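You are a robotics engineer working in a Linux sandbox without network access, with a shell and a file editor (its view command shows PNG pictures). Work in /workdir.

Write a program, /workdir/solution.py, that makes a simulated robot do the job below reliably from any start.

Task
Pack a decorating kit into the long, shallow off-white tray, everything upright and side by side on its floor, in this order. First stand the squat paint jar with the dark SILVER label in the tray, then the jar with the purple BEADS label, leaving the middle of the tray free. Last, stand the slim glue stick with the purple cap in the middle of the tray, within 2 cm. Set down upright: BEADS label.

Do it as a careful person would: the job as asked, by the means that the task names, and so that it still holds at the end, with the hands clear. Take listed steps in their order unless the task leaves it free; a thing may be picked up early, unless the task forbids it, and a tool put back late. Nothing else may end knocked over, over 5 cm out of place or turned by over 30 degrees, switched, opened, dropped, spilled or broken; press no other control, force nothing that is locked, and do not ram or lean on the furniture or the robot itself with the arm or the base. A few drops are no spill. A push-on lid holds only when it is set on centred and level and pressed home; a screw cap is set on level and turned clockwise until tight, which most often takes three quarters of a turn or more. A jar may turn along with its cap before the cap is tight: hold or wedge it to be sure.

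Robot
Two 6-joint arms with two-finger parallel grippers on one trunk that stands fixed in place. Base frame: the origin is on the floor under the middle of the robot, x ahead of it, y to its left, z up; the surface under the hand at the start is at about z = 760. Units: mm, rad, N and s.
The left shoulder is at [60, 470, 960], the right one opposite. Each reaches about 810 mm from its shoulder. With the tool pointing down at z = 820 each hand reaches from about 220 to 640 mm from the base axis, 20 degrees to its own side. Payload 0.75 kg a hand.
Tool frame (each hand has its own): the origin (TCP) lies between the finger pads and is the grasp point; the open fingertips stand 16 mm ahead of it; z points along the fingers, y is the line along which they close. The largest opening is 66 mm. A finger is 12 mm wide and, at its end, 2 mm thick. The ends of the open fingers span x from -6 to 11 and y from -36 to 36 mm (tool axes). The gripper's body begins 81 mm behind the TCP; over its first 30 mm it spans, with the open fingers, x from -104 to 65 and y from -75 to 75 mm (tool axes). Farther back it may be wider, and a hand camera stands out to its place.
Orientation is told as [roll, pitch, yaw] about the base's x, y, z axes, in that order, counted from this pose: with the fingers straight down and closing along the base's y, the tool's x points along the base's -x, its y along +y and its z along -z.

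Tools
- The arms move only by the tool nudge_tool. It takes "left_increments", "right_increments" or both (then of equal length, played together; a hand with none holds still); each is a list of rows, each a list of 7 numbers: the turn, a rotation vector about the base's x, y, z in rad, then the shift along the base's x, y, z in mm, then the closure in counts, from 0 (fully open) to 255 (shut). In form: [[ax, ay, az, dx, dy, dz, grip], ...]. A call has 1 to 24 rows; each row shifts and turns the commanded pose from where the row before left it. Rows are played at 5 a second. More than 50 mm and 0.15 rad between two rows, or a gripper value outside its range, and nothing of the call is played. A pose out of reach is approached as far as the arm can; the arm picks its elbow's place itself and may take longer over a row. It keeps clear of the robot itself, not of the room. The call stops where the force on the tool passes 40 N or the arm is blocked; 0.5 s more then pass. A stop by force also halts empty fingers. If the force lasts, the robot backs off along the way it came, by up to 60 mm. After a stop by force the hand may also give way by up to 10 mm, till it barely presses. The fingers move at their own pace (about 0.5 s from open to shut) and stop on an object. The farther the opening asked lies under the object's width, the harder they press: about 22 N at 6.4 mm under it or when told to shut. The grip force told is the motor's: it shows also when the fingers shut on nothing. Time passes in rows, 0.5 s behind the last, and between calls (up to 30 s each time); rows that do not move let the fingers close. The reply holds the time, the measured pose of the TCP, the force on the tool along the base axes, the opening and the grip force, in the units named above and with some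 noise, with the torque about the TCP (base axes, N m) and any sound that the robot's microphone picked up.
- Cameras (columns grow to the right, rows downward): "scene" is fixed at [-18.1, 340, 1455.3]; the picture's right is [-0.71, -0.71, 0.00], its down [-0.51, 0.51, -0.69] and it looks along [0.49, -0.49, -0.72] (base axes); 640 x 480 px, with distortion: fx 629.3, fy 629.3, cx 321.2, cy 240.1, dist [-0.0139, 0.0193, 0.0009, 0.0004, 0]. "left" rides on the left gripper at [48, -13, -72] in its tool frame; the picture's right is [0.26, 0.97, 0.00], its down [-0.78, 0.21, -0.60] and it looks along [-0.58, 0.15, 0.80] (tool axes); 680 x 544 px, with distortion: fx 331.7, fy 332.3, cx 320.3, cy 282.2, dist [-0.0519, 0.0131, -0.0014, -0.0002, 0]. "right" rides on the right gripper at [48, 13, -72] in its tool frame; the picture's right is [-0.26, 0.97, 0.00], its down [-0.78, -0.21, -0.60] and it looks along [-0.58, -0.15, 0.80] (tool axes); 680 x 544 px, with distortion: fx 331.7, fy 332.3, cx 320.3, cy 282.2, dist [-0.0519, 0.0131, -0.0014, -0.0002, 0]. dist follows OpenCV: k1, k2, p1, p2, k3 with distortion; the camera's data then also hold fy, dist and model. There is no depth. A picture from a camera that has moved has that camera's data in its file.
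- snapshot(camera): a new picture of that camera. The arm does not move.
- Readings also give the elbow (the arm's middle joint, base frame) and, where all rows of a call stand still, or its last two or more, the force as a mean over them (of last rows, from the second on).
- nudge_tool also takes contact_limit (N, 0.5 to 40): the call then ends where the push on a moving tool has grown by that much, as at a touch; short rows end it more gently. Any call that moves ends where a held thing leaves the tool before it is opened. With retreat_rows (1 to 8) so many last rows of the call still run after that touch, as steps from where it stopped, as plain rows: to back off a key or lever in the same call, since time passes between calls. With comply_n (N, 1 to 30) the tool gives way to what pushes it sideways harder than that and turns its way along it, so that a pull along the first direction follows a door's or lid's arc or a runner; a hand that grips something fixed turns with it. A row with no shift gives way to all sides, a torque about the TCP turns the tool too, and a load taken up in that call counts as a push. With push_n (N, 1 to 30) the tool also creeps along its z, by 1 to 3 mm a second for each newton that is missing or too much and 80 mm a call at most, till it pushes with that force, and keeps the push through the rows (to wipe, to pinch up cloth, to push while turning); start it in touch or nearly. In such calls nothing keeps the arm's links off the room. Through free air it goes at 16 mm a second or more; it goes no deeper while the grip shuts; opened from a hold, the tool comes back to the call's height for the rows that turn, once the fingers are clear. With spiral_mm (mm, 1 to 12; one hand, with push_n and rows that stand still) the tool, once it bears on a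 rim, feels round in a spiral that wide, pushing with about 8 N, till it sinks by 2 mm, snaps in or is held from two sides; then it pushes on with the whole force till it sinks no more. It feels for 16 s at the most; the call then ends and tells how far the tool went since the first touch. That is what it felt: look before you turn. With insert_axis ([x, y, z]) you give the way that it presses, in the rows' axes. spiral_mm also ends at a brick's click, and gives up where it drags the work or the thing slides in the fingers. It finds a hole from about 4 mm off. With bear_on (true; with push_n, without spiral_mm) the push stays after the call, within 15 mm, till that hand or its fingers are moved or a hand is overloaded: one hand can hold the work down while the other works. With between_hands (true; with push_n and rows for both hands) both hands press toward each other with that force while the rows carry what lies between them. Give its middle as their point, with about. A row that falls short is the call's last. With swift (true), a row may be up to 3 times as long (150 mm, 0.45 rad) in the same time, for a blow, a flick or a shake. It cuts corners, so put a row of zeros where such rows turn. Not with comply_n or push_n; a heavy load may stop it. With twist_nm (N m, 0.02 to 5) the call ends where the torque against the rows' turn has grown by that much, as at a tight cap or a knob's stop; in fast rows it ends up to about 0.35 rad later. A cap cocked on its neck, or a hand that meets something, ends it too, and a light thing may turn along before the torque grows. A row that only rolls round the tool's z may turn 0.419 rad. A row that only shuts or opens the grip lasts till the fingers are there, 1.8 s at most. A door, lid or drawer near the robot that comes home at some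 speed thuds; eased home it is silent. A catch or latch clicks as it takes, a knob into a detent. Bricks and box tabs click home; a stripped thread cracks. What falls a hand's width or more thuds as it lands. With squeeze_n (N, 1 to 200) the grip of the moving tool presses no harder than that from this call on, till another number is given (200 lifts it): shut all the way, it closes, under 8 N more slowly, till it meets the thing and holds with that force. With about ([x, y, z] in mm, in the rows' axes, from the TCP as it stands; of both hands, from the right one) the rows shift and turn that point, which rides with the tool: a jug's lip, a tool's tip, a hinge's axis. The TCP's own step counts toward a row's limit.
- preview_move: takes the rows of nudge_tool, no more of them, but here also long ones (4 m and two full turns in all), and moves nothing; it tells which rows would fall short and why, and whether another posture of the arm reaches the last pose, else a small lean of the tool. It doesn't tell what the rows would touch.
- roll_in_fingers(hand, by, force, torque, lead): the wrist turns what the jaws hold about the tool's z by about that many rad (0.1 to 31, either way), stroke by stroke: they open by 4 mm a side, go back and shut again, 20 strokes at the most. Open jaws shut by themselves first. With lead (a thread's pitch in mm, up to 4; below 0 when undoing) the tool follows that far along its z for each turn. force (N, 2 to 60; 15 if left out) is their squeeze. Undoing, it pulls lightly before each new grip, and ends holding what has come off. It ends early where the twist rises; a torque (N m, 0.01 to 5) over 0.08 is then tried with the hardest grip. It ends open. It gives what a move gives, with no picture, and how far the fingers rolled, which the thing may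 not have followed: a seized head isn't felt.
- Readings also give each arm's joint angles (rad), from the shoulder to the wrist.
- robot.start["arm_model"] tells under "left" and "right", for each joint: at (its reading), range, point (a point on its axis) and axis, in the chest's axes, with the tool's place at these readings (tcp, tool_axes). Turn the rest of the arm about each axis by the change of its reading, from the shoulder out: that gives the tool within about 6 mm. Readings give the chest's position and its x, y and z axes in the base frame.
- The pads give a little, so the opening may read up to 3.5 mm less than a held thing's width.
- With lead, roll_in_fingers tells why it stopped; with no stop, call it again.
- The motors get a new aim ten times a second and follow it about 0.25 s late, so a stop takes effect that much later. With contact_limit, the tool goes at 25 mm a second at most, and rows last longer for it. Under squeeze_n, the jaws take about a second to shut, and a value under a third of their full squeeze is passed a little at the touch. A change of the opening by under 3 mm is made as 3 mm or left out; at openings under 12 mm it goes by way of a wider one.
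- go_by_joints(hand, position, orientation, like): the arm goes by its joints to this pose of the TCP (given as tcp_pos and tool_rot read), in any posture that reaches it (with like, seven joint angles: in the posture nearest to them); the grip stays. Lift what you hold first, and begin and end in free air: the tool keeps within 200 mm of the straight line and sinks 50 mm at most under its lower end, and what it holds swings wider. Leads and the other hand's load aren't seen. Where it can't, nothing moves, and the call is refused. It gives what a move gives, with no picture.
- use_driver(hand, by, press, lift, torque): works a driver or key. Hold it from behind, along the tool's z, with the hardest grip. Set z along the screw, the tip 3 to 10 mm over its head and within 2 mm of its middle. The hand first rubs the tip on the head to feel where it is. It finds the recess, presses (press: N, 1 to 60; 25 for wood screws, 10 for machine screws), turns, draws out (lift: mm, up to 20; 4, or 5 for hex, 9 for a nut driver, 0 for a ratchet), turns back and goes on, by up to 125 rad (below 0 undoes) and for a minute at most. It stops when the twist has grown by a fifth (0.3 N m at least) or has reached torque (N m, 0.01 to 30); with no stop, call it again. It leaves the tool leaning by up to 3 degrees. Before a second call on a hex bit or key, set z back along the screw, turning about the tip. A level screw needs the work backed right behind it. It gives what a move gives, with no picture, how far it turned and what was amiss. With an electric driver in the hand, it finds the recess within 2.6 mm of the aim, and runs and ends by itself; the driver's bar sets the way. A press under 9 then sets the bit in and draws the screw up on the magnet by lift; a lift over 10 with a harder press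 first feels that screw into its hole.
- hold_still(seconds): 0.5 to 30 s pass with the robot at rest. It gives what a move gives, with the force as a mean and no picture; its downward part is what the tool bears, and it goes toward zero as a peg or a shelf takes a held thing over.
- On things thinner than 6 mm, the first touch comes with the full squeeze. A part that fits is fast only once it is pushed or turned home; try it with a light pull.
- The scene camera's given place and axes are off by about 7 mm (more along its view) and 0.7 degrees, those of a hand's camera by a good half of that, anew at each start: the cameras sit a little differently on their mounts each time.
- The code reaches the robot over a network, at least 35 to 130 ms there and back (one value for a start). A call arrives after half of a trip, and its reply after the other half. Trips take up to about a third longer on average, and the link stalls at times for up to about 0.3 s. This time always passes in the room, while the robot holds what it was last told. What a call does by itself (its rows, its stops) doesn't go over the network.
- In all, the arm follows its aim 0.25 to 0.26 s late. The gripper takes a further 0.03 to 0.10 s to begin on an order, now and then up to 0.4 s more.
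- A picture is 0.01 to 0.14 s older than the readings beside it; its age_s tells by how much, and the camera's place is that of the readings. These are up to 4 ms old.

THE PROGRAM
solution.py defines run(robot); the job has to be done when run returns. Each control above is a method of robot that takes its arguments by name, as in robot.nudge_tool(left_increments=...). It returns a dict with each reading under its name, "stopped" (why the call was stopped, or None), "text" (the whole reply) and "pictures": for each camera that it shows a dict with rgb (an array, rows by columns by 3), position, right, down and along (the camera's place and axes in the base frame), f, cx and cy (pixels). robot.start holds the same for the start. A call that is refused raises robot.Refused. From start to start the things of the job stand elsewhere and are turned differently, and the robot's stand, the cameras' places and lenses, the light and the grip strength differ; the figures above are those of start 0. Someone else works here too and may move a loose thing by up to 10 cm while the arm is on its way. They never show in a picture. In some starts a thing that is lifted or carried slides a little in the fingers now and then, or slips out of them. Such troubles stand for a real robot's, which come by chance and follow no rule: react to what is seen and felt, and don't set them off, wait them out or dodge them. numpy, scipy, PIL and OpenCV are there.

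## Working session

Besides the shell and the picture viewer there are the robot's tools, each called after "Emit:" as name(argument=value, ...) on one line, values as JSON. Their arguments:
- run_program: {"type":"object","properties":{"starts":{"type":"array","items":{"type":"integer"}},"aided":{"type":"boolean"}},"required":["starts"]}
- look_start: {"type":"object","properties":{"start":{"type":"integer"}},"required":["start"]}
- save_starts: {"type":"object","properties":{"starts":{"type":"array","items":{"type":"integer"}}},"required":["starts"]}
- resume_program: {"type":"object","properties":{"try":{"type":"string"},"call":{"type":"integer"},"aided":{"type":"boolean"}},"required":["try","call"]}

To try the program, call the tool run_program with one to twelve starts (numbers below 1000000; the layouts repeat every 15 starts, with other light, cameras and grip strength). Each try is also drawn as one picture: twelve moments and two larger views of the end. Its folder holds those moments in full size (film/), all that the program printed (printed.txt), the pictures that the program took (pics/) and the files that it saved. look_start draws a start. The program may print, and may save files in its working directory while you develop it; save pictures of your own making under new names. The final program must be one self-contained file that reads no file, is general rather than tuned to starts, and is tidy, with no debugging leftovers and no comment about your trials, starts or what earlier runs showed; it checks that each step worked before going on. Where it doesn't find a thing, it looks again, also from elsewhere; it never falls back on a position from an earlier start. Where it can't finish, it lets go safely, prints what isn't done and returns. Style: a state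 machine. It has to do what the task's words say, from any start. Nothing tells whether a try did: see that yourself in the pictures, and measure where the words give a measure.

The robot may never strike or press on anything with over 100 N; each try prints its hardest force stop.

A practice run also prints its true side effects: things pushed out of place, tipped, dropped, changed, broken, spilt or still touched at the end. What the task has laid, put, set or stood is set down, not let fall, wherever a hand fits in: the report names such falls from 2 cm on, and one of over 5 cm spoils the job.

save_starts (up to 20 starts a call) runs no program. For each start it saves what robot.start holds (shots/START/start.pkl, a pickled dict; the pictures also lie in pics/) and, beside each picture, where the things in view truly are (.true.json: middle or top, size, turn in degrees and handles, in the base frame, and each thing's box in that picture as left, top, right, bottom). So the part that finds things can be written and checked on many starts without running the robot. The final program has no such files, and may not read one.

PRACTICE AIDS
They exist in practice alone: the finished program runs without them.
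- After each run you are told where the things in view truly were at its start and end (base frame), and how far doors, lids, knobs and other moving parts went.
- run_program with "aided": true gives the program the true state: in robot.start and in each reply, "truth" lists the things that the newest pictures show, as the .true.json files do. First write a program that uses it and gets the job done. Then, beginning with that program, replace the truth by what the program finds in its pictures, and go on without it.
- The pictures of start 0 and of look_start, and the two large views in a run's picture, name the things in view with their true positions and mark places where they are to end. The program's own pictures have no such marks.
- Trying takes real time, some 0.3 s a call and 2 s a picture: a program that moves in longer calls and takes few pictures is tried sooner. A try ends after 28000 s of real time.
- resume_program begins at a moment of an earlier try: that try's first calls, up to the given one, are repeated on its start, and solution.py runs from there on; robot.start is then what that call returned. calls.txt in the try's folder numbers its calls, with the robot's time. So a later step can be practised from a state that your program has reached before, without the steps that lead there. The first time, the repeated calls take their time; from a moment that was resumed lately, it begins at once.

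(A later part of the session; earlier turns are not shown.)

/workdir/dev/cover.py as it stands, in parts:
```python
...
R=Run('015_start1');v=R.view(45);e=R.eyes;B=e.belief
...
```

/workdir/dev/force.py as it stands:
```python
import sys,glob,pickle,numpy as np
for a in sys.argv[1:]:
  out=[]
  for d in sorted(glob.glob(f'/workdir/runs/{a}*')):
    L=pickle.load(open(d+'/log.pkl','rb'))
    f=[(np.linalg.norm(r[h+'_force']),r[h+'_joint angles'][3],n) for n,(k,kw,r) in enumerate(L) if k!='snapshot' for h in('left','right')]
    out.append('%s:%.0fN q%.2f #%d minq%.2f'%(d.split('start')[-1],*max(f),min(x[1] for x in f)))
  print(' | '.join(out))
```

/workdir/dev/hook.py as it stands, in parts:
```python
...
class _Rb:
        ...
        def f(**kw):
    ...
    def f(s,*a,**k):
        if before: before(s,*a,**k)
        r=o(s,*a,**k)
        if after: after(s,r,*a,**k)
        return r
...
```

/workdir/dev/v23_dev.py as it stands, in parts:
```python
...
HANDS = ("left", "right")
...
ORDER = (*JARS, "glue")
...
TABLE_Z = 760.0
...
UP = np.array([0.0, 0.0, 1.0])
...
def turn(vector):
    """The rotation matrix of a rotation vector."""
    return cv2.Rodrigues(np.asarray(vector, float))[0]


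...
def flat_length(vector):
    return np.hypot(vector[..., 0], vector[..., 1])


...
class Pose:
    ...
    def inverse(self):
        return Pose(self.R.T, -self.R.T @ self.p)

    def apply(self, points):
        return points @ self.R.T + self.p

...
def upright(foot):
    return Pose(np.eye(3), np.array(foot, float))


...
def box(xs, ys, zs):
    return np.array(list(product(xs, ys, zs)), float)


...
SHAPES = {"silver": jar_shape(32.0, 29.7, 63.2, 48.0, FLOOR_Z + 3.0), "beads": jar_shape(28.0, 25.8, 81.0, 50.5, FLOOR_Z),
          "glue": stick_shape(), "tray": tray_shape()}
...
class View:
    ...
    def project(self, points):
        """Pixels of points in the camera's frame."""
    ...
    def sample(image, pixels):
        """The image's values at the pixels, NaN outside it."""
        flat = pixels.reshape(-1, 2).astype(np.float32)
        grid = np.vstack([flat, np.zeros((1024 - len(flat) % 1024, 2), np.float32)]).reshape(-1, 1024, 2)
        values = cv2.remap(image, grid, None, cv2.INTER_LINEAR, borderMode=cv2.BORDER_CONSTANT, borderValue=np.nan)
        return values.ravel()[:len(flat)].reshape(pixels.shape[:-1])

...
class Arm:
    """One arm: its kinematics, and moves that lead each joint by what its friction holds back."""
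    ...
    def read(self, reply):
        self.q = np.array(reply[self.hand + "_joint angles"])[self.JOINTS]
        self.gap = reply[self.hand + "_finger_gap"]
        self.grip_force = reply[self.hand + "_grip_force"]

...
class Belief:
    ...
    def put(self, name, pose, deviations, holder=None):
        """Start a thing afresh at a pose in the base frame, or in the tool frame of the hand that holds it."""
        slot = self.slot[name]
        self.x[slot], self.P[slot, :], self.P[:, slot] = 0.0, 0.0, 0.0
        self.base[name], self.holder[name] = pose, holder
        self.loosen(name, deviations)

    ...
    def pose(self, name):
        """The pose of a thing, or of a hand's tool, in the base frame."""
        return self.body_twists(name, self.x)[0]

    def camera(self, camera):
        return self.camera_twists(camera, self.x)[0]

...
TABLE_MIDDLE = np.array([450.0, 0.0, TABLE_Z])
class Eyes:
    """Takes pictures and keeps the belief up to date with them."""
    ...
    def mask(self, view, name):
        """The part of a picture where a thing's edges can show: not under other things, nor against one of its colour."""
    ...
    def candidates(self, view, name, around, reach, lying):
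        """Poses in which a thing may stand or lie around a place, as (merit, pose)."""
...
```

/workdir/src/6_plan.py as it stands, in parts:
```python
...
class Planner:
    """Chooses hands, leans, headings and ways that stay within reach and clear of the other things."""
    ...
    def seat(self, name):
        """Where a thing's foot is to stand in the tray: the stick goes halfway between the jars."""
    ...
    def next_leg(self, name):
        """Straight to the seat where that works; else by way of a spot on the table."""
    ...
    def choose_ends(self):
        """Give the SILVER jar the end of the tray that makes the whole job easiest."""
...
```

Emit:
run_program(starts=[50,51,52,53,54,55,56,57,58,59,60,61])

```text
start 50: the program ran to its end; ended at 124 s after 94 calls; force stops 0; side effects: none; picture: runs/020_start50/film.png
truly, at the start (base frame, mm): silver paint jar middle [430.0, 190.0, 790.0], turned -90.0 degrees; emblem tray top [495.0, 59.0, 763.0], turned 175.0 degrees; bead jar middle [430.0, -110.0, 799.0], turned -90.0 degrees; glue stick middle [391.0, -32.0, 808.0], turned -68.0 degrees; bead jar lid middle [430.0, -110.0, 835.0], turned -90.0 degrees; silver paint jar lid middle [430.0, 190.0, 817.0], turned -90.0 degrees; press screw middle [600.0, -325.0, 1000.0], turned to 0.0 degrees (shut 0.0, open 1800.0); emblem tray middle [495.0, 59.0, 766.0], turned 175.0 degrees; press yoke middle [615.0, -325.0, 870.0], slid to 0.0 (shut 0.0, open 60.0); press platen middle [615.0, -325.0, 844.0], slid to -0.0 (shut 0.0, open 14.0); glue brush middle [751.0, -84.0, 848.0], turned 60.0 degrees; glue brush pot middle [735.0, -75.0, 802.0], turned -90.0 degrees; glue jar lid middle [725.0, 15.0, 817.0], turned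 -80.0 degrees; iron weight middle [745.0, -175.0, 796.0], turned -90.0 degrees; glue jar middle [725.0, 15.0, 790.0], turned -80.0 degrees
truly, at the end (base frame, mm): silver paint jar middle [546.0, 55.0, 797.0], turned -91.0 degrees; emblem tray top [497.0, 59.0, 763.0], turned 175.0 degrees; bead jar middle [447.0, 64.0, 803.0], turned -80.0 degrees; glue stick middle [491.0, 59.0, 812.0], turned -17.0 degrees; press screw middle [600.0, -325.0, 1000.0], turned to 0.0 degrees (shut 0.0, open 1800.0); press yoke middle [615.0, -325.0, 870.0], slid to 0.0 (shut 0.0, open 60.0); press platen middle [615.0, -325.0, 844.0], slid to -0.0 (shut 0.0, open 14.0); bead jar lid middle [447.0, 64.0, 839.0], turned -80.0 degrees
truly, parts that move: press screw turns from 0 (shut) to 1800 (open) degrees: 0 at the start, 0 to 0 on the way, 0 at the end; press yoke slides from 0 (shut) to 60 (open) mm: 0 at the start, 0 to 0 on the way, 0 at the end; press platen slides from 0 (shut) to 14 (open) mm: -0 at the start, -0 to -0 on the way, -0 at the end; glue gun switch slides from 0 (shut) to 7 (open) mm: 0 at the start, 0 to 0 on the way, 0 at the end; board clip turns from 0 (shut) to 28 (open) degrees: -0 at the start, -0 to -0 on the way, -0 at the end
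The kit is packed.

start 51: the program ran to its end; ended at 127 s after 108 calls; force stops 0; side effects: none; picture: runs/020_start51/film.png
truly, at the start (base frame, mm): silver paint jar middle [430.0, 240.0, 790.0], turned -90.0 degrees; emblem tray top [571.0, 122.0, 763.0], turned 97.0 degrees; bead jar middle [430.0, -60.0, 799.0], turned -90.0 degrees; glue stick middle [420.0, 55.0, 808.0], turned 4.0 degrees; bead jar lid middle [430.0, -60.0, 835.0], turned -90.0 degrees; silver paint jar lid middle [430.0, 240.0, 817.0], turned -90.0 degrees; press screw middle [600.0, -275.0, 1000.0], turned to 0.0 degrees (shut 0.0, open 1800.0); emblem tray middle [571.0, 122.0, 766.0], turned 97.0 degrees; press yoke middle [615.0, -275.0, 870.0], slid to 0.0 (shut 0.0, open 60.0); board clip middle [615.0, 614.0, 776.0], turned to -0.0 degrees (shut 0.0, open 28.0); press platen middle [615.0, -275.0, 844.0], slid to -0.0 (shut 0.0, open 14.0); clipboard middle [710.0, 515.0, 768.0], turned 44.0 degrees; glue brush middle [751.0, -35.0, 848.0], turned 60.0 degrees; glue jar lid middle [725.0, 65.0, 817.0], turned -80.0 degrees; cardboard cut-out middle [823.0, 457.0, 764.0], turned -81.0 degrees
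truly, at the end (base frame, mm): silver paint jar middle [566.0, 169.0, 797.0], turned -87.0 degrees; bead jar middle [578.0, 72.0, 803.0], turned -72.0 degrees; glue stick middle [572.0, 120.0, 812.0], turned -12.0 degrees; press screw middle [600.0, -275.0, 1000.0], turned to 0.0 degrees (shut 0.0, open 1800.0); press yoke middle [615.0, -275.0, 870.0], slid to 0.0 (shut 0.0, open 60.0); press platen middle [615.0, -275.0, 844.0], slid to -0.0 (shut 0.0, open 14.0); silver paint jar lid middle [566.0, 169.0, 824.0], turned -87.0 degrees; board clip middle [615.0, 614.0, 776.0], turned to -0.0 degrees (shut 0.0, open 28.0); press-out ring middle [350.0, 800.0, 775.0], turned -90.0 degrees
truly, parts that move: press screw turns from 0 (shut) to 1800 (open) degrees: 0 at the start, 0 to 0 on the way, 0 at the end; press yoke slides from 0 (shut) to 60 (open) mm: 0 at the start, 0 to 0 on the way, 0 at the end; board clip turns from 0 (shut) to 28 (open) degrees: -0 at the start, -0 to -0 on the way, -0 at the end; press platen slides from 0 (shut) to 14 (open) mm: -0 at the start, -0 to -0 on the way, -0 at the end; glue gun switch slides from 0 (shut) to 7 (open) mm: 0 at the start, 0 to 0 on the way, 0 at the end; glue gun trigger turns from 0 (shut) to 16 (open) degrees: -0 at the start, -0 to -0 on the way, -0 at the end; hot-melt stick slides from 0 (shut) to 64 (open) mm: 0 at the start, 0 to 0 on the way, 0 at the end
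A move ended early: stopped in row 7 (left hand): the held thing left the tool; the commanded pose is now the measured one
Lost hold of the SILVER jar; looking for it.
The kit is packed.

start 52: the program ran to its end; ended at 101 s after 87 calls; force stops 0; side effects: none; picture: runs/020_start52/film.png
truly, at the start (base frame, mm): silver paint jar middle [430.0, 290.0, 790.0], turned -90.0 degrees; emblem tray top [576.0, 141.0, 763.0], turned 64.0 degrees; bead jar middle [430.0, -10.0, 799.0], turned -90.0 degrees; glue stick middle [303.0, 14.0, 808.0], turned 12.0 degrees; silver paint jar lid middle [430.0, 290.0, 817.0], turned -90.0 degrees; bead jar lid middle [430.0, -10.0, 835.0], turned -90.0 degrees; press screw middle [600.0, -225.0, 1000.0], turned to 0.0 degrees (shut 0.0, open 1800.0); press yoke middle [615.0, -225.0, 870.0], slid to 0.0 (shut 0.0, open 60.0); press platen middle [615.0, -225.0, 844.0], slid to -0.0 (shut 0.0, open 14.0); emblem tray middle [576.0, 141.0, 766.0], turned 64.0 degrees; glue jar lid middle [725.0, 115.0, 817.0], turned -80.0 degrees; glue brush middle [751.0, 16.0, 848.0], turned 60.0 degrees; glue jar middle [725.0, 115.0, 790.0], turned -80.0 degrees
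truly, at the end (base frame, mm): silver paint jar middle [597.0, 183.0, 796.0], turned -94.0 degrees; emblem tray top [576.0, 141.0, 763.0], turned 65.0 degrees; bead jar middle [556.0, 96.0, 803.0], turned -75.0 degrees; glue stick middle [576.0, 140.0, 812.0], turned -4.0 degrees; press screw middle [600.0, -225.0, 1000.0], turned to 0.0 degrees (shut 0.0, open 1800.0); press yoke middle [615.0, -225.0, 870.0], slid to 0.0 (shut 0.0, open 60.0); press platen middle [615.0, -225.0, 844.0], slid to -0.0 (shut 0.0, open 14.0); silver paint jar lid middle [599.0, 183.0, 823.0], turned -94.0 degrees
truly, parts that move: press screw turns from 0 (shut) to 1800 (open) degrees: 0 at the start, 0 to 0 on the way, 0 at the end; press yoke slides from 0 (shut) to 60 (open) mm: 0 at the start, 0 to 0 on the way, 0 at the end; press platen slides from 0 (shut) to 14 (open) mm: -0 at the start, -0 to -0 on the way, -0 at the end; board clip turns from 0 (shut) to 28 (open) degrees: -0 at the start, -0 to -0 on the way, -0 at the end; glue gun switch slides from 0 (shut) to 7 (open) mm: 0 at the start, 0 to 0 on the way, 0 at the end; hot-melt stick slides from 0 (shut) to 64 (open) mm: 0 at the start, 0 to 0 on the way, 0 at the end; glue gun trigger turns from 0 (shut) to 16 (open) degrees: -0 at the start, -0 to -0 on the way, -0 at the end
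The kit is packed.

start 53: the program ran to its end; ended at 107 s after 84 calls; force stops 0; side effects: none; picture: runs/020_start53/film.png
truly, at the start (base frame, mm): silver paint jar middle [509.0, -170.0, 790.0], turned -135.0 degrees; emblem tray top [474.0, -318.0, 763.0], turned 102.0 degrees; bead jar middle [297.0, -382.0, 799.0], turned -135.0 degrees; glue stick middle [363.0, -187.0, 808.0], turned -162.0 degrees; bead jar lid middle [297.0, -382.0, 835.0], turned -135.0 degrees; press screw middle [265.0, -654.0, 1000.0], turned to 0.0 degrees (shut 0.0, open 1800.0); press yoke middle [276.0, -665.0, 870.0], slid to 0.0 (shut 0.0, open 60.0); press platen middle [276.0, -665.0, 844.0], slid to -0.0 (shut 0.0, open 14.0); silver paint jar lid middle [509.0, -170.0, 817.0], turned -135.0 degrees; glue brush middle [542.0, -591.0, 848.0], turned 15.0 degrees; emblem tray middle [474.0, -318.0, 766.0], turned 102.0 degrees; glue brush pot middle [537.0, -573.0, 802.0], turned -135.0 degrees; iron weight middle [474.0, -651.0, 796.0], turned -135.0 degrees; glue jar lid middle [594.0, -502.0, 817.0], turned -125.0 degrees; glue jar middle [594.0, -502.0, 790.0], turned -125.0 degrees; glue gun switch middle [598.0, -677.0, 854.0], slid to 0.0 (shut 0.0, open 7.0)
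truly, at the end (base frame, mm): silver paint jar middle [465.0, -273.0, 796.0], turned -141.0 degrees; emblem tray top [473.0, -319.0, 763.0], turned 102.0 degrees; bead jar middle [485.0, -370.0, 803.0], turned -142.0 degrees; glue stick middle [477.0, -324.0, 812.0], turned -121.0 degrees; bead jar lid middle [485.0, -370.0, 839.0], turned -142.0 degrees; press yoke middle [276.0, -665.0, 870.0], slid to 0.0 (shut 0.0, open 60.0); press platen middle [276.0, -665.0, 844.0], slid to -0.0 (shut 0.0, open 14.0); silver paint jar lid middle [467.0, -273.0, 823.0], turned -141.0 degrees; emblem tray middle [473.0, -319.0, 766.0], turned 102.0 degrees; glue brush middle [542.0, -591.0, 848.0], turned 15.0 degrees; glue brush pot middle [537.0, -573.0, 802.0], turned -135.0 degrees; glue jar lid middle [594.0, -502.0, 817.0], turned -125.0 degrees; iron weight middle [474.0, -651.0, 796.0], turned -135.0 degrees; glue jar middle [594.0, -502.0, 790.0], turned -125.0 degrees; hot-melt stick middle [565.0, -709.0, 851.0], slid to 0.0 (shut 0.0, open 64.0); hot glue gun middle [601.0, -672.0, 806.0], turned 45.0 degrees
truly, parts that move: press screw turns from 0 (shut) to 1800 (open) degrees: 0 at the start, 0 to 0 on the way, 0 at the end; press yoke slides from 0 (shut) to 60 (open) mm: 0 at the start, 0 to 0 on the way, 0 at the end; press platen slides from 0 (shut) to 14 (open) mm: -0 at the start, -0 to -0 on the way, -0 at the end; glue gun switch slides from 0 (shut) to 7 (open) mm: 0 at the start, 0 to 0 on the way, 0 at the end; board clip turns from 0 (shut) to 28 (open) degrees: -0 at the start, -0 to -0 on the way, -0 at the end; glue gun trigger turns from 0 (shut) to 16 (open) degrees: -0 at the start, -0 to -0 on the way, -0 at the end; hot-melt stick slides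 from 0 (shut) to 64 (open) mm: 0 at the start, 0 to 0 on the way, 0 at the end
The kit is packed.

start 54: the program ran to its end; ended at 116 s after 89 calls; force stops 0; side effects: none; picture: runs/020_start54/film.png
truly, at the start (base frame, mm): silver paint jar middle [430.0, 190.0, 790.0], turned -90.0 degrees; emblem tray top [543.0, 23.0, 763.0], turned -35.0 degrees; bead jar middle [430.0, -110.0, 799.0], turned -90.0 degrees; glue stick middle [423.0, -19.0, 808.0], turned -15.0 degrees; bead jar lid middle [430.0, -110.0, 835.0], turned -90.0 degrees; silver paint jar lid middle [430.0, 190.0, 817.0], turned -90.0 degrees; press screw middle [600.0, -325.0, 1000.0], turned to 0.0 degrees (shut 0.0, open 1800.0); emblem tray middle [543.0, 23.0, 766.0], turned -35.0 degrees; press yoke middle [615.0, -325.0, 870.0], slid to 0.0 (shut 0.0, open 60.0); press platen middle [615.0, -325.0, 844.0], slid to -0.0 (shut 0.0, open 14.0)
truly, at the end (base frame, mm): silver paint jar middle [504.0, 50.0, 797.0], turned -95.0 degrees; bead jar middle [586.0, -6.0, 804.0], turned -63.0 degrees; glue stick middle [547.0, 20.0, 812.0], turned -11.0 degrees; press screw middle [600.0, -325.0, 1000.0], turned to 0.0 degrees (shut 0.0, open 1800.0); press yoke middle [615.0, -325.0, 870.0], slid to 0.0 (shut 0.0, open 60.0); press platen middle [615.0, -325.0, 844.0], slid to -0.0 (shut 0.0, open 14.0); press-out ring middle [350.0, 750.0, 775.0], turned -90.0 degrees; board clip middle [615.0, 564.0, 776.0], turned to -0.0 degrees (shut 0.0, open 28.0)
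truly, parts that move: press screw turns from 0 (shut) to 1800 (open) degrees: 0 at the start, 0 to 0 on the way, 0 at the end; press yoke slides from 0 (shut) to 60 (open) mm: 0 at the start, 0 to 0 on the way, 0 at the end; press platen slides from 0 (shut) to 14 (open) mm: -0 at the start, -0 to -0 on the way, -0 at the end; board clip turns from 0 (shut) to 28 (open) degrees: -0 at the start, -0 to -0 on the way, -0 at the end; glue gun switch slides from 0 (shut) to 7 (open) mm: 0 at the start, 0 to 0 on the way, 0 at the end; glue gun trigger turns from 0 (shut) to 16 (open) degrees: -0 at the start, -0 to -0 on the way, -0 at the end; hot-melt stick slides from 0 (shut) to 64 (open) mm: 0 at the start, 0 to 0 on the way, 0 at the end
The kit is packed.

start 55: the program ran to its end; ended at 110 s after 92 calls; force stops 0; side effects: none; picture: runs/020_start55/film.png
truly, at the start (base frame, mm): silver paint jar middle [430.0, 240.0, 790.0], turned -90.0 degrees; emblem tray top [576.0, 134.0, 763.0], turned -10.0 degrees; bead jar middle [430.0, -60.0, 799.0], turned -90.0 degrees; glue stick middle [470.0, 24.0, 808.0], turned -27.0 degrees; bead jar lid middle [430.0, -60.0, 835.0], turned -90.0 degrees; silver paint jar lid middle [430.0, 240.0, 817.0], turned -90.0 degrees; press screw middle [600.0, -275.0, 1000.0], turned to 0.0 degrees (shut 0.0, open 1800.0); press yoke middle [615.0, -275.0, 870.0], slid to 0.0 (shut 0.0, open 60.0); press platen middle [615.0, -275.0, 844.0], slid to -0.0 (shut 0.0, open 14.0); emblem tray middle [576.0, 134.0, 766.0], turned -10.0 degrees; glue brush middle [751.0, -35.0, 848.0], turned 60.0 degrees; glue brush pot middle [735.0, -25.0, 802.0], turned -90.0 degrees; glue jar lid middle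 [725.0, 65.0, 817.0], turned -80.0 degrees
truly, at the end (base frame, mm): silver paint jar middle [528.0, 142.0, 796.0], turned -93.0 degrees; emblem tray top [576.0, 134.0, 763.0], turned -10.0 degrees; bead jar middle [625.0, 123.0, 803.0], turned -82.0 degrees; glue stick middle [581.0, 134.0, 812.0], turned 7.0 degrees; press screw middle [600.0, -275.0, 1000.0], turned to 0.0 degrees (shut 0.0, open 1800.0); press yoke middle [615.0, -275.0, 870.0], slid to 0.0 (shut 0.0, open 60.0); press platen middle [615.0, -275.0, 844.0], slid to -0.0 (shut 0.0, open 14.0); silver paint jar lid middle [528.0, 143.0, 823.0], turned -93.0 degrees; board clip middle [615.0, 614.0, 776.0], turned to -0.0 degrees (shut 0.0, open 28.0)
truly, parts that move: press screw turns from 0 (shut) to 1800 (open) degrees: 0 at the start, 0 to 0 on the way, 0 at the end; press yoke slides from 0 (shut) to 60 (open) mm: 0 at the start, 0 to 0 on the way, 0 at the end; press platen slides from 0 (shut) to 14 (open) mm: -0 at the start, -0 to -0 on the way, -0 at the end; board clip turns from 0 (shut) to 28 (open) degrees: -0 at the start, -0 to -0 on the way, -0 at the end; glue gun switch slides from 0 (shut) to 7 (open) mm: 0 at the start, 0 to 0 on the way, 0 at the end; glue gun trigger turns from 0 (shut) to 16 (open) degrees: -0 at the start, -0 to -0 on the way, -0 at the end
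The kit is packed.

start 56: the program ran to its end; ended at 150 s after 116 calls; force stops 0; side effects: none; picture: runs/020_start56/film.png
truly, at the start (base frame, mm): silver paint jar middle [430.0, 190.0, 790.0], turned -90.0 degrees; emblem tray top [553.0, -19.0, 763.0], turned 60.0 degrees; bead jar middle [430.0, -110.0, 799.0], turned -90.0 degrees; glue stick middle [300.0, 78.0, 808.0], turned -84.0 degrees; bead jar lid middle [430.0, -110.0, 835.0], turned -90.0 degrees; silver paint jar lid middle [430.0, 190.0, 817.0], turned -90.0 degrees; press screw middle [600.0, -325.0, 1000.0], turned to 0.0 degrees (shut 0.0, open 1800.0); press yoke middle [615.0, -325.0, 870.0], slid to 0.0 (shut 0.0, open 60.0); emblem tray middle [553.0, -19.0, 766.0], turned 60.0 degrees; press platen middle [615.0, -325.0, 844.0], slid to -0.0 (shut 0.0, open 14.0)
truly, at the end (base frame, mm): silver paint jar middle [577.0, 24.0, 796.0], turned -61.0 degrees; emblem tray top [553.0, -18.0, 763.0], turned 60.0 degrees; bead jar middle [527.0, -63.0, 803.0], turned -94.0 degrees; glue stick middle [551.0, -22.0, 812.0], turned -94.0 degrees; press screw middle [600.0, -325.0, 1000.0], turned to 0.0 degrees (shut 0.0, open 1800.0); press yoke middle [615.0, -325.0, 870.0], slid to 0.0 (shut 0.0, open 60.0); press platen middle [615.0, -325.0, 844.0], slid to -0.0 (shut 0.0, open 14.0)
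truly, parts that move: press screw turns from 0 (shut) to 1800 (open) degrees: 0 at the start, 0 to 0 on the way, 0 at the end; press yoke slides from 0 (shut) to 60 (open) mm: 0 at the start, 0 to 0 on the way, 0 at the end; press platen slides from 0 (shut) to 14 (open) mm: -0 at the start, -0 to -0 on the way, -0 at the end; board clip turns from 0 (shut) to 28 (open) degrees: -0 at the start, -0 to -0 on the way, -0 at the end; glue gun switch slides from 0 (shut) to 7 (open) mm: 0 at the start, 0 to 0 on the way, 0 at the end; glue gun trigger turns from 0 (shut) to 16 (open) degrees: -0 at the start, -0 to -0 on the way, -0 at the end; hot-melt stick slides from 0 (shut) to 64 (open) mm: 0 at the start, 0 to 0 on the way, 0 at the end
A move ended early: stopped in row 6 (left hand): the held thing left the tool; the commanded pose is now the measured one
Lost hold of the SILVER jar; looking for it.
The kit is packed.

start 57: the program ran to its end; ended at 132 s after 105 calls; force stops 0; side effects: none; picture: runs/020_start57/film.png
truly, at the start (base frame, mm): silver paint jar middle [430.0, 790.0, 790.0], turned -90.0 degrees; emblem tray top [578.0, 636.0, 763.0], turned 56.0 degrees; bead jar middle [430.0, 490.0, 799.0], turned -90.0 degrees; glue stick middle [269.0, 680.0, 808.0], turned 60.0 degrees; bead jar lid middle [430.0, 490.0, 835.0], turned -90.0 degrees; press screw middle [600.0, 275.0, 1000.0], turned to 0.0 degrees (shut 0.0, open 1800.0); press yoke middle [615.0, 275.0, 870.0], slid to 0.0 (shut 0.0, open 60.0); press platen middle [615.0, 275.0, 844.0], slid to -0.0 (shut 0.0, open 14.0); silver paint jar lid middle [430.0, 790.0, 817.0], turned -90.0 degrees; emblem tray middle [578.0, 636.0, 766.0], turned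 56.0 degrees
truly, at the end (base frame, mm): silver paint jar middle [607.0, 677.0, 796.0], turned -110.0 degrees; emblem tray top [579.0, 636.0, 763.0], turned 56.0 degrees; bead jar middle [548.0, 594.0, 803.0], turned -81.0 degrees; glue stick middle [576.0, 632.0, 812.0], turned 63.0 degrees; press screw middle [600.0, 275.0, 1000.0], turned to 0.0 degrees (shut 0.0, open 1800.0); bead jar lid middle [548.0, 594.0, 839.0], turned -81.0 degrees; press yoke middle [615.0, 275.0, 870.0], slid to 0.0 (shut 0.0, open 60.0); press platen middle [615.0, 275.0, 844.0], slid to -0.0 (shut 0.0, open 14.0); emblem tray middle [579.0, 636.0, 766.0], turned 56.0 degrees; silver paint jar lid middle [607.0, 678.0, 823.0], turned -110.0 degrees
truly, parts that move: press screw turns from 0 (shut) to 1800 (open) degrees: 0 at the start, 0 to 0 on the way, 0 at the end; press yoke slides from 0 (shut) to 60 (open) mm: 0 at the start, 0 to 0 on the way, 0 at the end; press platen slides from 0 (shut) to 14 (open) mm: -0 at the start, -0 to -0 on the way, -0 at the end; board clip turns from 0 (shut) to 28 (open) degrees: -0 at the start, -0 to -0 on the way, -0 at the end; glue gun switch slides from 0 (shut) to 7 (open) mm: 0 at the start, 0 to 0 on the way, 0 at the end
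A move ended early: stopped in row 5 (left hand): the held thing left the tool; the commanded pose is now the measured one
Lost hold of the BEADS jar; looking for it.
The kit is packed.

start 58: the program ran to its end; ended at 150 s after 109 calls; force stops 0; side effects: none; picture: runs/020_start58/film.png
truly, at the start (base frame, mm): silver paint jar middle [430.0, 190.0, 790.0], turned -90.0 degrees; emblem tray top [539.0, -1.0, 763.0], turned -114.0 degrees; bead jar middle [430.0, -110.0, 799.0], turned -90.0 degrees; glue stick middle [350.0, 64.0, 808.0], turned -66.0 degrees; silver paint jar lid middle [430.0, 190.0, 817.0], turned -90.0 degrees; bead jar lid middle [430.0, -110.0, 835.0], turned -90.0 degrees; emblem tray middle [539.0, -1.0, 766.0], turned -114.0 degrees; press screw middle [600.0, -325.0, 1000.0], turned to 0.0 degrees (shut 0.0, open 1800.0)
truly, at the end (base frame, mm): silver paint jar middle [559.0, 42.0, 796.0], turned -65.0 degrees; emblem tray top [539.0, -1.0, 763.0], turned -113.0 degrees; bead jar middle [519.0, -47.0, 803.0], turned -92.0 degrees; glue stick middle [536.0, -7.0, 812.0], turned -70.0 degrees; press screw middle [600.0, -325.0, 1000.0], turned to 0.0 degrees (shut 0.0, open 1800.0); press yoke middle [615.0, -325.0, 870.0], slid to 0.0 (shut 0.0, open 60.0); press platen middle [615.0, -325.0, 844.0], slid to -0.0 (shut 0.0, open 14.0); press-out ring middle [350.0, 750.0, 775.0], turned -90.0 degrees; board clip middle [615.0, 564.0, 776.0], turned to -0.0 degrees (shut 0.0, open 28.0)
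truly, parts that move: press screw turns from 0 (shut) to 1800 (open) degrees: 0 at the start, 0 to 0 on the way, 0 at the end; press yoke slides from 0 (shut) to 60 (open) mm: 0 at the start, 0 to 0 on the way, 0 at the end; press platen slides from 0 (shut) to 14 (open) mm: -0 at the start, -0 to -0 on the way, -0 at the end; board clip turns from 0 (shut) to 28 (open) degrees: -0 at the start, -0 to -0 on the way, -0 at the end; glue gun switch slides from 0 (shut) to 7 (open) mm: 0 at the start, 0 to 0 on the way, 0 at the end; glue gun trigger turns from 0 (shut) to 16 (open) degrees: -0 at the start, -0 to -0 on the way, -0 at the end
A move ended early: stopped in row 5 (right hand): the held thing left the tool; the commanded pose is now the measured one
Lost hold of the BEADS jar; looking for it.
The kit is packed.

start 59: the program ran to its end; ended at 114 s after 86 calls; force stops 0; side effects: none; picture: runs/020_start59/film.png
truly, at the start (base frame, mm): silver paint jar middle [430.0, 190.0, 790.0], turned -90.0 degrees; emblem tray top [527.0, -77.0, 763.0], turned -81.0 degrees; bead jar middle [430.0, -110.0, 799.0], turned -90.0 degrees; glue stick middle [475.0, 118.0, 808.0], turned 174.0 degrees; bead jar lid middle [430.0, -110.0, 835.0], turned -90.0 degrees; silver paint jar lid middle [430.0, 190.0, 817.0], turned -90.0 degrees; emblem tray middle [527.0, -77.0, 766.0], turned -81.0 degrees; press screw middle [600.0, -325.0, 1000.0], turned to 0.0 degrees (shut 0.0, open 1800.0); press yoke middle [615.0, -325.0, 870.0], slid to 0.0 (shut 0.0, open 60.0); press platen middle [615.0, -325.0, 844.0], slid to -0.0 (shut 0.0, open 14.0)
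truly, at the end (base frame, mm): silver paint jar middle [520.0, -30.0, 796.0], turned -131.0 degrees; bead jar middle [540.0, -130.0, 803.0], turned -99.0 degrees; glue stick middle [531.0, -81.0, 812.0], turned 116.0 degrees; press screw middle [600.0, -325.0, 1000.0], turned to 0.0 degrees (shut 0.0, open 1800.0); press yoke middle [615.0, -325.0, 870.0], slid to 0.0 (shut 0.0, open 60.0); press platen middle [615.0, -325.0, 844.0], slid to -0.0 (shut 0.0, open 14.0); bead jar lid middle [540.0, -130.0, 839.0], turned -99.0 degrees
truly, parts that move: press screw turns from 0 (shut) to 1800 (open) degrees: 0 at the start, 0 to 0 on the way, 0 at the end; press yoke slides from 0 (shut) to 60 (open) mm: 0 at the start, 0 to 0 on the way, 0 at the end; press platen slides from 0 (shut) to 14 (open) mm: -0 at the start, -0 to -0 on the way, -0 at the end; board clip turns from 0 (shut) to 28 (open) degrees: -0 at the start, -0 to -0 on the way, -0 at the end; glue gun switch slides from 0 (shut) to 7 (open) mm: 0 at the start, 0 to 0 on the way, 0 at the end; hot-melt stick slides from 0 (shut) to 64 (open) mm: 0 at the start, 0 to 0 on the way, 0 at the end
The kit is packed.

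start 60: the program ran to its end; ended at 113 s after 88 calls; force stops 0; side effects: none; picture: runs/020_start60/film.png
truly, at the start (base frame, mm): silver paint jar middle [430.0, 190.0, 790.0], turned -90.0 degrees; emblem tray top [476.0, 39.0, 763.0], turned -73.0 degrees; bead jar middle [430.0, -110.0, 799.0], turned -90.0 degrees; glue stick middle [334.0, 77.0, 808.0], turned -71.0 degrees; bead jar lid middle [430.0, -110.0, 835.0], turned -90.0 degrees; silver paint jar lid middle [430.0, 190.0, 817.0], turned -90.0 degrees; emblem tray middle [476.0, 39.0, 766.0], turned -73.0 degrees; press screw middle [600.0, -325.0, 1000.0], turned to 0.0 degrees (shut 0.0, open 1800.0); press yoke middle [615.0, -325.0, 870.0], slid to 0.0 (shut 0.0, open 60.0); press platen middle [615.0, -325.0, 844.0], slid to -0.0 (shut 0.0, open 14.0); glue jar lid middle [725.0, 15.0, 817.0], turned -80.0 degrees; glue brush middle [751.0, -84.0, 848.0], turned 60.0 degrees; glue brush pot middle [735.0, -75.0, 802.0], turned -90.0 degrees
truly, at the end (base frame, mm): silver paint jar middle [462.0, 87.0, 796.0], turned -96.0 degrees; emblem tray top [476.0, 39.0, 763.0], turned -73.0 degrees; bead jar middle [491.0, -10.0, 803.0], turned -87.0 degrees; glue stick middle [477.0, 37.0, 812.0], turned -83.0 degrees; press screw middle [600.0, -325.0, 1000.0], turned to 0.0 degrees (shut 0.0, open 1800.0); press yoke middle [615.0, -325.0, 870.0], slid to 0.0 (shut 0.0, open 60.0); press platen middle [615.0, -325.0, 844.0], slid to -0.0 (shut 0.0, open 14.0); silver paint jar lid middle [464.0, 87.0, 823.0], turned -96.0 degrees
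truly, parts that move: press screw turns from 0 (shut) to 1800 (open) degrees: 0 at the start, 0 to 0 on the way, 0 at the end; press yoke slides from 0 (shut) to 60 (open) mm: 0 at the start, 0 to 0 on the way, 0 at the end; press platen slides from 0 (shut) to 14 (open) mm: -0 at the start, -0 to -0 on the way, -0 at the end; board clip turns from 0 (shut) to 28 (open) degrees: -0 at the start, -0 to -0 on the way, -0 at the end; glue gun switch slides from 0 (shut) to 7 (open) mm: 0 at the start, 0 to 0 on the way, 0 at the end
The kit is packed.

start 61: the program ran to its end; ended at 137 s after 108 calls; force stops 0; side effects: none; picture: runs/020_start61/film.png
truly, at the start (base frame, mm): silver paint jar middle [430.0, 190.0, 790.0], turned -90.0 degrees; emblem tray top [549.0, 83.0, 763.0], turned 69.0 degrees; bead jar middle [430.0, -110.0, 799.0], turned -90.0 degrees; glue stick middle [366.0, 11.0, 808.0], turned -1.0 degrees; bead jar lid middle [430.0, -110.0, 835.0], turned -90.0 degrees; silver paint jar lid middle [430.0, 190.0, 817.0], turned -90.0 degrees; emblem tray middle [549.0, 83.0, 766.0], turned 69.0 degrees; press screw middle [600.0, -325.0, 1000.0], turned to 0.0 degrees (shut 0.0, open 1800.0); press yoke middle [615.0, -325.0, 870.0], slid to 0.0 (shut 0.0, open 60.0); press platen middle [615.0, -325.0, 844.0], slid to -0.0 (shut 0.0, open 14.0); glue jar lid middle [725.0, 15.0, 817.0], turned -80.0 degrees; clipboard middle [710.0, 465.0, 768.0], turned 44.0 degrees; board clip middle [615.0, 564.0, 776.0], turned to -0.0 degrees (shut 0.0, open 28.0); glue jar middle [725.0, 15.0, 790.0], turned -80.0 degrees
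truly, at the end (base frame, mm): silver paint jar middle [578.0, 121.0, 796.0], turned -102.0 degrees; emblem tray top [558.0, 79.0, 763.0], turned 64.0 degrees; bead jar middle [535.0, 32.0, 803.0], turned -75.0 degrees; glue stick middle [557.0, 77.0, 812.0], turned -27.0 degrees; press screw middle [600.0, -325.0, 1000.0], turned to 0.0 degrees (shut 0.0, open 1800.0); press yoke middle [615.0, -325.0, 870.0], slid to 0.0 (shut 0.0, open 60.0); press platen middle [615.0, -325.0, 844.0], slid to -0.0 (shut 0.0, open 14.0); press-out ring middle [350.0, 750.0, 775.0], turned -90.0 degrees; board clip middle [615.0, 564.0, 776.0], turned to -0.0 degrees (shut 0.0, open 28.0)
truly, parts that move: press screw turns from 0 (shut) to 1800 (open) degrees: 0 at the start, 0 to 0 on the way, 0 at the end; press yoke slides from 0 (shut) to 60 (open) mm: 0 at the start, 0 to 0 on the way, 0 at the end; press platen slides from 0 (shut) to 14 (open) mm: -0 at the start, -0 to -0 on the way, -0 at the end; board clip turns from 0 (shut) to 28 (open) degrees: -0 at the start, -0 to -0 on the way, -0 at the end; glue gun switch slides from 0 (shut) to 7 (open) mm: 0 at the start, 0 to 0 on the way, 0 at the end
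A move ended early: stopped in row 8 (left hand): the held thing left the tool; the commanded pose is now the measured one
Lost hold of the SILVER jar; looking for it.
The kit is packed.
```

```bash
cd /workdir && python3 dev/s.py 020; python3 dev/force.py 020
```

```text
start50  Sl20:glchdR(-49,0,8)w Br25:glchdR(51,-0,4)w Gl20:gl{74 gmo}chdR(3,-0,6)w IF
start51  Sl15:glc[RECOVER]w{22 smo}?s Sl15:glchdR(48,1,7)w Bl30:glchdR(-50,0,4)w Gl25:glc{91 gmo}chdR(-2,-0,6)w IF
      #17 STOPPED stopped in row 7 (left hand): SLIP gaps 0.0 66.0
start52  Sl15:glchdR(47,-0,8)w Bl20:glchdR(-50,-0,4)w Gl20:glchdR(-2,-0,4)w IF
start53  Sr8:glchdR(45,1,8)w Br8:glchdR(-52,-1,5)w Gr15:glchdR(-7,-2,4)w IF
start54  Sl15:glchdR(47,-0,7)w Br40:glchdR(-54,1,6)w Gl30:glchdR(-4,0,4)w?g IF
start55  Sl8:glchdR(48,-0,6)w Bl30:glchdR(-49,2,5)w Gl20:glchdR(-5,-1,3)w?g IF
start56  Sl35:glc[RECOVER]w{22 smo}?s Sl35:glchdR(48,-1,8)w Br20:glchdR(-52,1,4)w Gr30:glchdR(-2,0,5)w IF
      #17 STOPPED stopped in row 6 (left hand): SLIP gaps 0.0 66.0
start57  Sl15:glchdR(48,1,5)w Bl8:gl[RECOVER]w{47 bmo}?b Bl8:glchdR(-52,-0,5)w Gl8:glchdR(-2,0,5)w IF
      #42 STOPPED stopped in row 5 (left hand): SLIP gaps 0.0 66.0
start58  Sl25:glchdR(47,2,8)w Br20:gl[RECOVER]w{51 bmo}?b Br20:glchdR(-52,1,3)w Gr30:glchdR(-4,0,5)w IF
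      #46 STOPPED stopped in row 5 (right hand): SLIP gaps 65.9 0.0
start59  Sl30:glchdR(49,-1,7)w Br15:glchdR(-52,0,4)w Gl45:glchdR(-3,-2,3)w IF
start60  Sl8:glchdR(49,0,7)w Br20:glchdR(-51,2,3)w Gl15:glchdR(-2,-1,4)w IF
start61  Sl15:glc[RECOVER]w{22 smo tmo}?st Sl20:glchdR(48,1,7)w Bl35:glchdR(-51,2,4)w Gl25:glchdR(-3,0,5)w IF
      #17 STOPPED stopped in row 8 (left hand): SLIP gaps 0.0 66.0
50:36N q0.82 #52 minq0.73 | 51:30N q0.91 #93 minq0.91 | 52:32N q0.88 #75 minq0.83 | 53:17N q1.78 #19 minq0.21 | 54:31N q0.87 #75 minq0.82 | 55:29N q0.91 #47 minq0.91 | 56:30N q0.84 #101 minq0.84 | 57:23N q1.20 #29 minq0.54 | 58:37N q0.81 #97 minq0.73 | 59:33N q0.73 #71 minq0.73 | 60:31N q0.94 #43 minq0.94 | 61:35N q0.80 #96 minq0.75
```

```bash
cd /workdir; python3 - <<'E'
import json,numpy as np
for i in range(15):
    T={}
    for k in (i,i+15,i+30,i+45):
        for t in json.load(open(f'shots/{k}/pics/000_scene.true.json'))['things']:
            if 'centre' in t: T[t['name']]=t
    s,b=np.array(T['silver paint jar']['centre'][:2]),np.array(T['bead jar']['centre'][:2])
    ey=(s-b)/300;R=np.array([[ey[1],-ey[0]],ey]);f=lambda p:(R@(np.array(p[:2])-s)+[430,190]).round()
    print(i,'silver',s,'rot',round(np.degrees(np.arctan2(-ey[0],ey[1]))),'tray',f(T['emblem tray']['centre']),T['emblem tray']['yaw'],'glue',f(T['glue stick']['centre']))
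E
sed -n 1,14p dev/cover.py
```

```text
0 silver [430. 190.] rot 0 tray [476.  39.] -73.0 glue [334.  77.]
1 silver [430. 190.] rot 0 tray [549.  83.] 69.0 glue [366.  11.]
2 silver [430. 240.] rot 0 tray [512.  36.] -162.0 glue [352. -84.]
3 silver [430. 190.] rot 0 tray [498.  34.] -120.0 glue [360.  17.]
4 silver [430. 240.] rot 0 tray [568.  72.] -147.0 glue [433. -18.]
5 silver [430. 190.] rot 0 tray [495.  59.] 175.0 glue [391. -32.]
6 silver [430. 240.] rot 0 tray [571.  72.] 97.0 glue [420.   5.]
7 silver [430. 290.] rot 0 tray [576.  41.] 64.0 glue [303. -86.]
8 silver [ 509. -170.] rot -45 tray [510.  61.] 102.0 glue [339.  75.]
9 silver [430. 190.] rot 0 tray [543.  23.] -35.0 glue [423. -19.]
10 silver [430. 240.] rot 0 tray [576.  84.] -10.0 glue [470. -26.]
11 silver [430. 190.] rot 0 tray [553. -19.] 60.0 glue [300.  78.]
12 silver [430. 790.] rot 0 tray [578.  36.] 56.0 glue [269.  80.]
13 silver [430. 190.] rot 0 tray [539.  -1.] -114.0 glue [350.  64.]
14 silver [430. 190.] rot 0 tray [527. -77.] -81.0 glue [475. 118.]
import sys;sys.path.insert(0,'/workdir/dev')
from rep import *
import time
R=Run('015_start1');v=R.view(45);e=R.eyes;B=e.belief
P=S.Planner(R.arms,B);P.first_places=dict(silver=np.array([430.,190,760]),beads=np.array([430.,-110,760]),glue=np.array([366.,11,760]),tray=np.array([549.,83,760]))
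P.silver_side=S.heading(np.radians(69));B.forget('glue');tm=0
for name in sys.argv[1:]:
  B.forget('beads')
  for x,y in((529,66),(330,0),(430,0),(430,-120),(520,-50),(590,-20),(600,200),(280,150)):
    s=''
    for a in range(0,360,30):
      p=S.laid(name,(x,y),np.radians(a+9));p.p[2]+=8*(x==529);B.put(name,p,[0]*6);t=time.time();l=P.next_leg(name);tm=max(tm,time.time()-t)
      s+=' %5s'%('-' if l.cost==np.inf else '%s%.0f'%('T' if l.laying else '',l.cost))
    print(name,(x,y),s)
```

```bash
cd /workdir && cat > dev/mc.py <<'E'
import sys,pickle,time,glob
exec(''.join(open(f).read() for f in sorted(glob.glob('/workdir/src/[1-6]*.py'))))
np.set_printoptions(precision=0,suppress=True,linewidth=200)
class Rb: Refused=KeyError
rb=Rb();rb.start=pickle.load(open('/workdir/shots/0/start.pkl','rb'));arms={h:Arm(rb,h) for h in HANDS};e=Eyes(rb,arms);B=e.belief
rng=np.random.default_rng(int(sys.argv[1]));costs=[]
for it in range(int(sys.argv[2])):
    kind=rng.choice(4,p=[.55,.15,.15,.15]);a=[0,0,0,-np.pi/4][kind]
    off=np.array([[0,rng.choice([-50,0,0,50,100])],[0,rng.choice([450,500,600])],[0,rng.choice([-500,-600,-650])],[50,50]][kind])
    W=lambda p:turn(a*UP)@np.array([p[0]+off[0],p[1]+off[1],TABLE_Z])
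    while 1:
        t=np.array([rng.uniform(440,585),rng.uniform(-90,110)]);y=rng.uniform(0,np.pi);g=np.array([rng.uniform(260,500),rng.uniform(-100,150)])
        def dist(p): q=np.abs(turn(-y*UP)[:2,:2]@(p-t))-[85,35];return np.linalg.norm(np.maximum(q,0))
        js=[np.array([430,190]),np.array([430,-110])]
        if dist(g)>35 and all(dist(j)>45 and np.linalg.norm(j-g)>70 for j in js): break
    for n,p in zip(SHAPES,(js[0],js[1],g,t)): B.put(n,Pose(turn((y+a)*UP*(n=='tray')),W(p)),[0]*6)
    P=Planner(arms,B);P.first_places={n:B.pose(n).p for n in SHAPES};P.choose_ends();s='';worst=0
    for n in ORDER:
        for k in range(3):
            l=P.next_leg(n);worst=max(worst,l.cost);s+=f' {n[0]}{l.hand[:1]}{np.degrees(l.lean):.0f}:{l.cost:.0f}{"*"*(l.spot is not None)}'
            if l.cost==np.inf: break
            B.put(n,upright(P.seat(n) if l.spot is None else l.spot),[0]*6)
            if l.spot is None: break
        B.put(n,upright(P.seat(n)),[0]*6)
    costs.append(worst)
    if worst>14: print(kind,off,'tray',t,round(np.degrees(y)),'glue',g,s,flush=True)
print(np.percentile(np.minimum(costs,99),[50,75,90,97]))
E
export OMP_NUM_THREADS=1; (python3 dev/mc.py 1 120 > /tmp/a.txt &  python3 dev/mc.py 2 120 > /tmp/b.txt; wait); cat /tmp/a.txt /tmp/b.txt | head -60
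```

```text
[ 4.  6.  8. 11.]
0 [  0 -50] tray [585. -83.] 76 glue [430.  83.]  sr40:15 br15:0 gr25:4
0 [0 0] tray [570. -87.] 46 glue [374. -27.]  sl60:15 br15:0 gr25:2
[ 4.  6.  9. 11.]
```

```bash
cd /workdir && cat > dev/t_tray.py <<'E'
import sys,pickle,json,time,glob
exec(''.join(open(f).read() for f in sorted(glob.glob('/workdir/src/[1-5]*.py'))))
class Rb: Refused=KeyError
for i in map(int,sys.argv[1:]):
    s=pickle.load(open(f'/workdir/shots/{i}/start.pkl','rb'));rb=Rb();rb.start=s
    T={t['name']:np.array(t['centre']) for t in json.load(open(f'/workdir/shots/{i%15}/pics/000_scene.true.json'))['things'] if 'centre' in t}
    T.update({t['name']:np.array(t['centre']) for t in json.load(open(f'/workdir/shots/{i}/pics/000_scene.true.json'))['things'] if 'centre' in t})
    e=Eyes(rb,{h:Arm(rb,h) for h in HANDS});v=e.first_views['scene'];m=e.mask(v,'tray')
    for merit,p in e.candidates(v,'tray',TABLE_MIDDLE,900.,False):
        px=v.project((e.belief.camera('scene').inverse()@p).apply(box(np.linspace(-70,70,15),np.linspace(-22,22,5),[4.])));px=px[v.sample(m,px)>.5]
        w=v.sample(v.channels['warm'],px)-np.median(v.channels['warm']);l=v.sample(v.light,px)
        if merit>.25: print(i,int(flat_length(p.p-T['emblem tray'])<40),'%.2f'%merit,np.percentile(w,[10,50,90]).round(1),np.percentile(l,[10,50,90]).round(2))
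E
export OMP_NUM_THREADS=1; (python3 dev/t_tray.py $(seq 0 29) > /tmp/a.txt &  python3 dev/t_tray.py $(seq 30 59) > /tmp/b.txt; wait); cat /tmp/a.txt /tmp/b.txt | awk '$2==0'; cat /tmp/a.txt /tmp/b.txt | awk '$2==1' | tr -d '[]' | python3 -c "
import sys,numpy as np
a=np.loadtxt(sys.stdin);print(len(a));print(np.percentile(a[:,2:],[0,10,50,90,100],axis=0).round(2))"
```

```text
7 0 0.42 [6.  6.9 7.6] [0.39 0.45 0.53]
8 0 0.34 [-0.2  0.8  1.1] [0.45 0.73 0.86]
9 0 0.32 [3.3 6.7 8. ] [0.32 0.43 0.6 ]
9 0 0.52 [2.7 6.8 7.7] [0.38 0.46 0.55]
24 0 0.30 [1.6 6.4 8.1] [0.32 0.51 0.65]
29 0 0.37 [2.1 6.5 7.7] [0.32 0.45 0.63]
34 0 0.32 [2.9 6.3 7.6] [0.32 0.46 0.59]
34 0 0.31 [2.3 6.1 7.6] [0.32 0.49 0.59]
35 0 0.50 [1.2 6.3 7.8] [0.4  0.58 0.69]
41 0 0.48 [6.2 7.2 8. ] [0.36 0.4  0.48]
41 0 0.30 [6.  7.1 7.6] [0.34 0.41 0.48]
48 0 0.62 [1.6 6.4 7.3] [0.4  0.55 0.66]
48 0 0.45 [2.3 6.5 7.4] [0.39 0.54 0.64]
50 0 0.57 [1.2 6.8 7.3] [0.61 0.85 1.02]
52 0 0.32 [1.6 6.4 7.6] [0.36 0.47 0.59]
53 0 0.29 [-0.1  0.9  1.1] [0.46 0.79 0.88]
56 0 0.27 [1.6 6.3 8. ] [0.33 0.54 0.66]
104
[[ 0.25 -0.2   0.2   0.4   0.33  0.81  0.88]
 [ 0.44  0.3   0.56  0.83  0.7   0.85  0.9 ]
 [ 0.7   0.7   0.9   1.1   0.8   0.89  0.96]
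 [ 0.89  0.9   1.1   1.2   0.87  0.96  1.02]
 [ 0.97  1.    1.1   1.3   0.9   1.01  1.08]]
```

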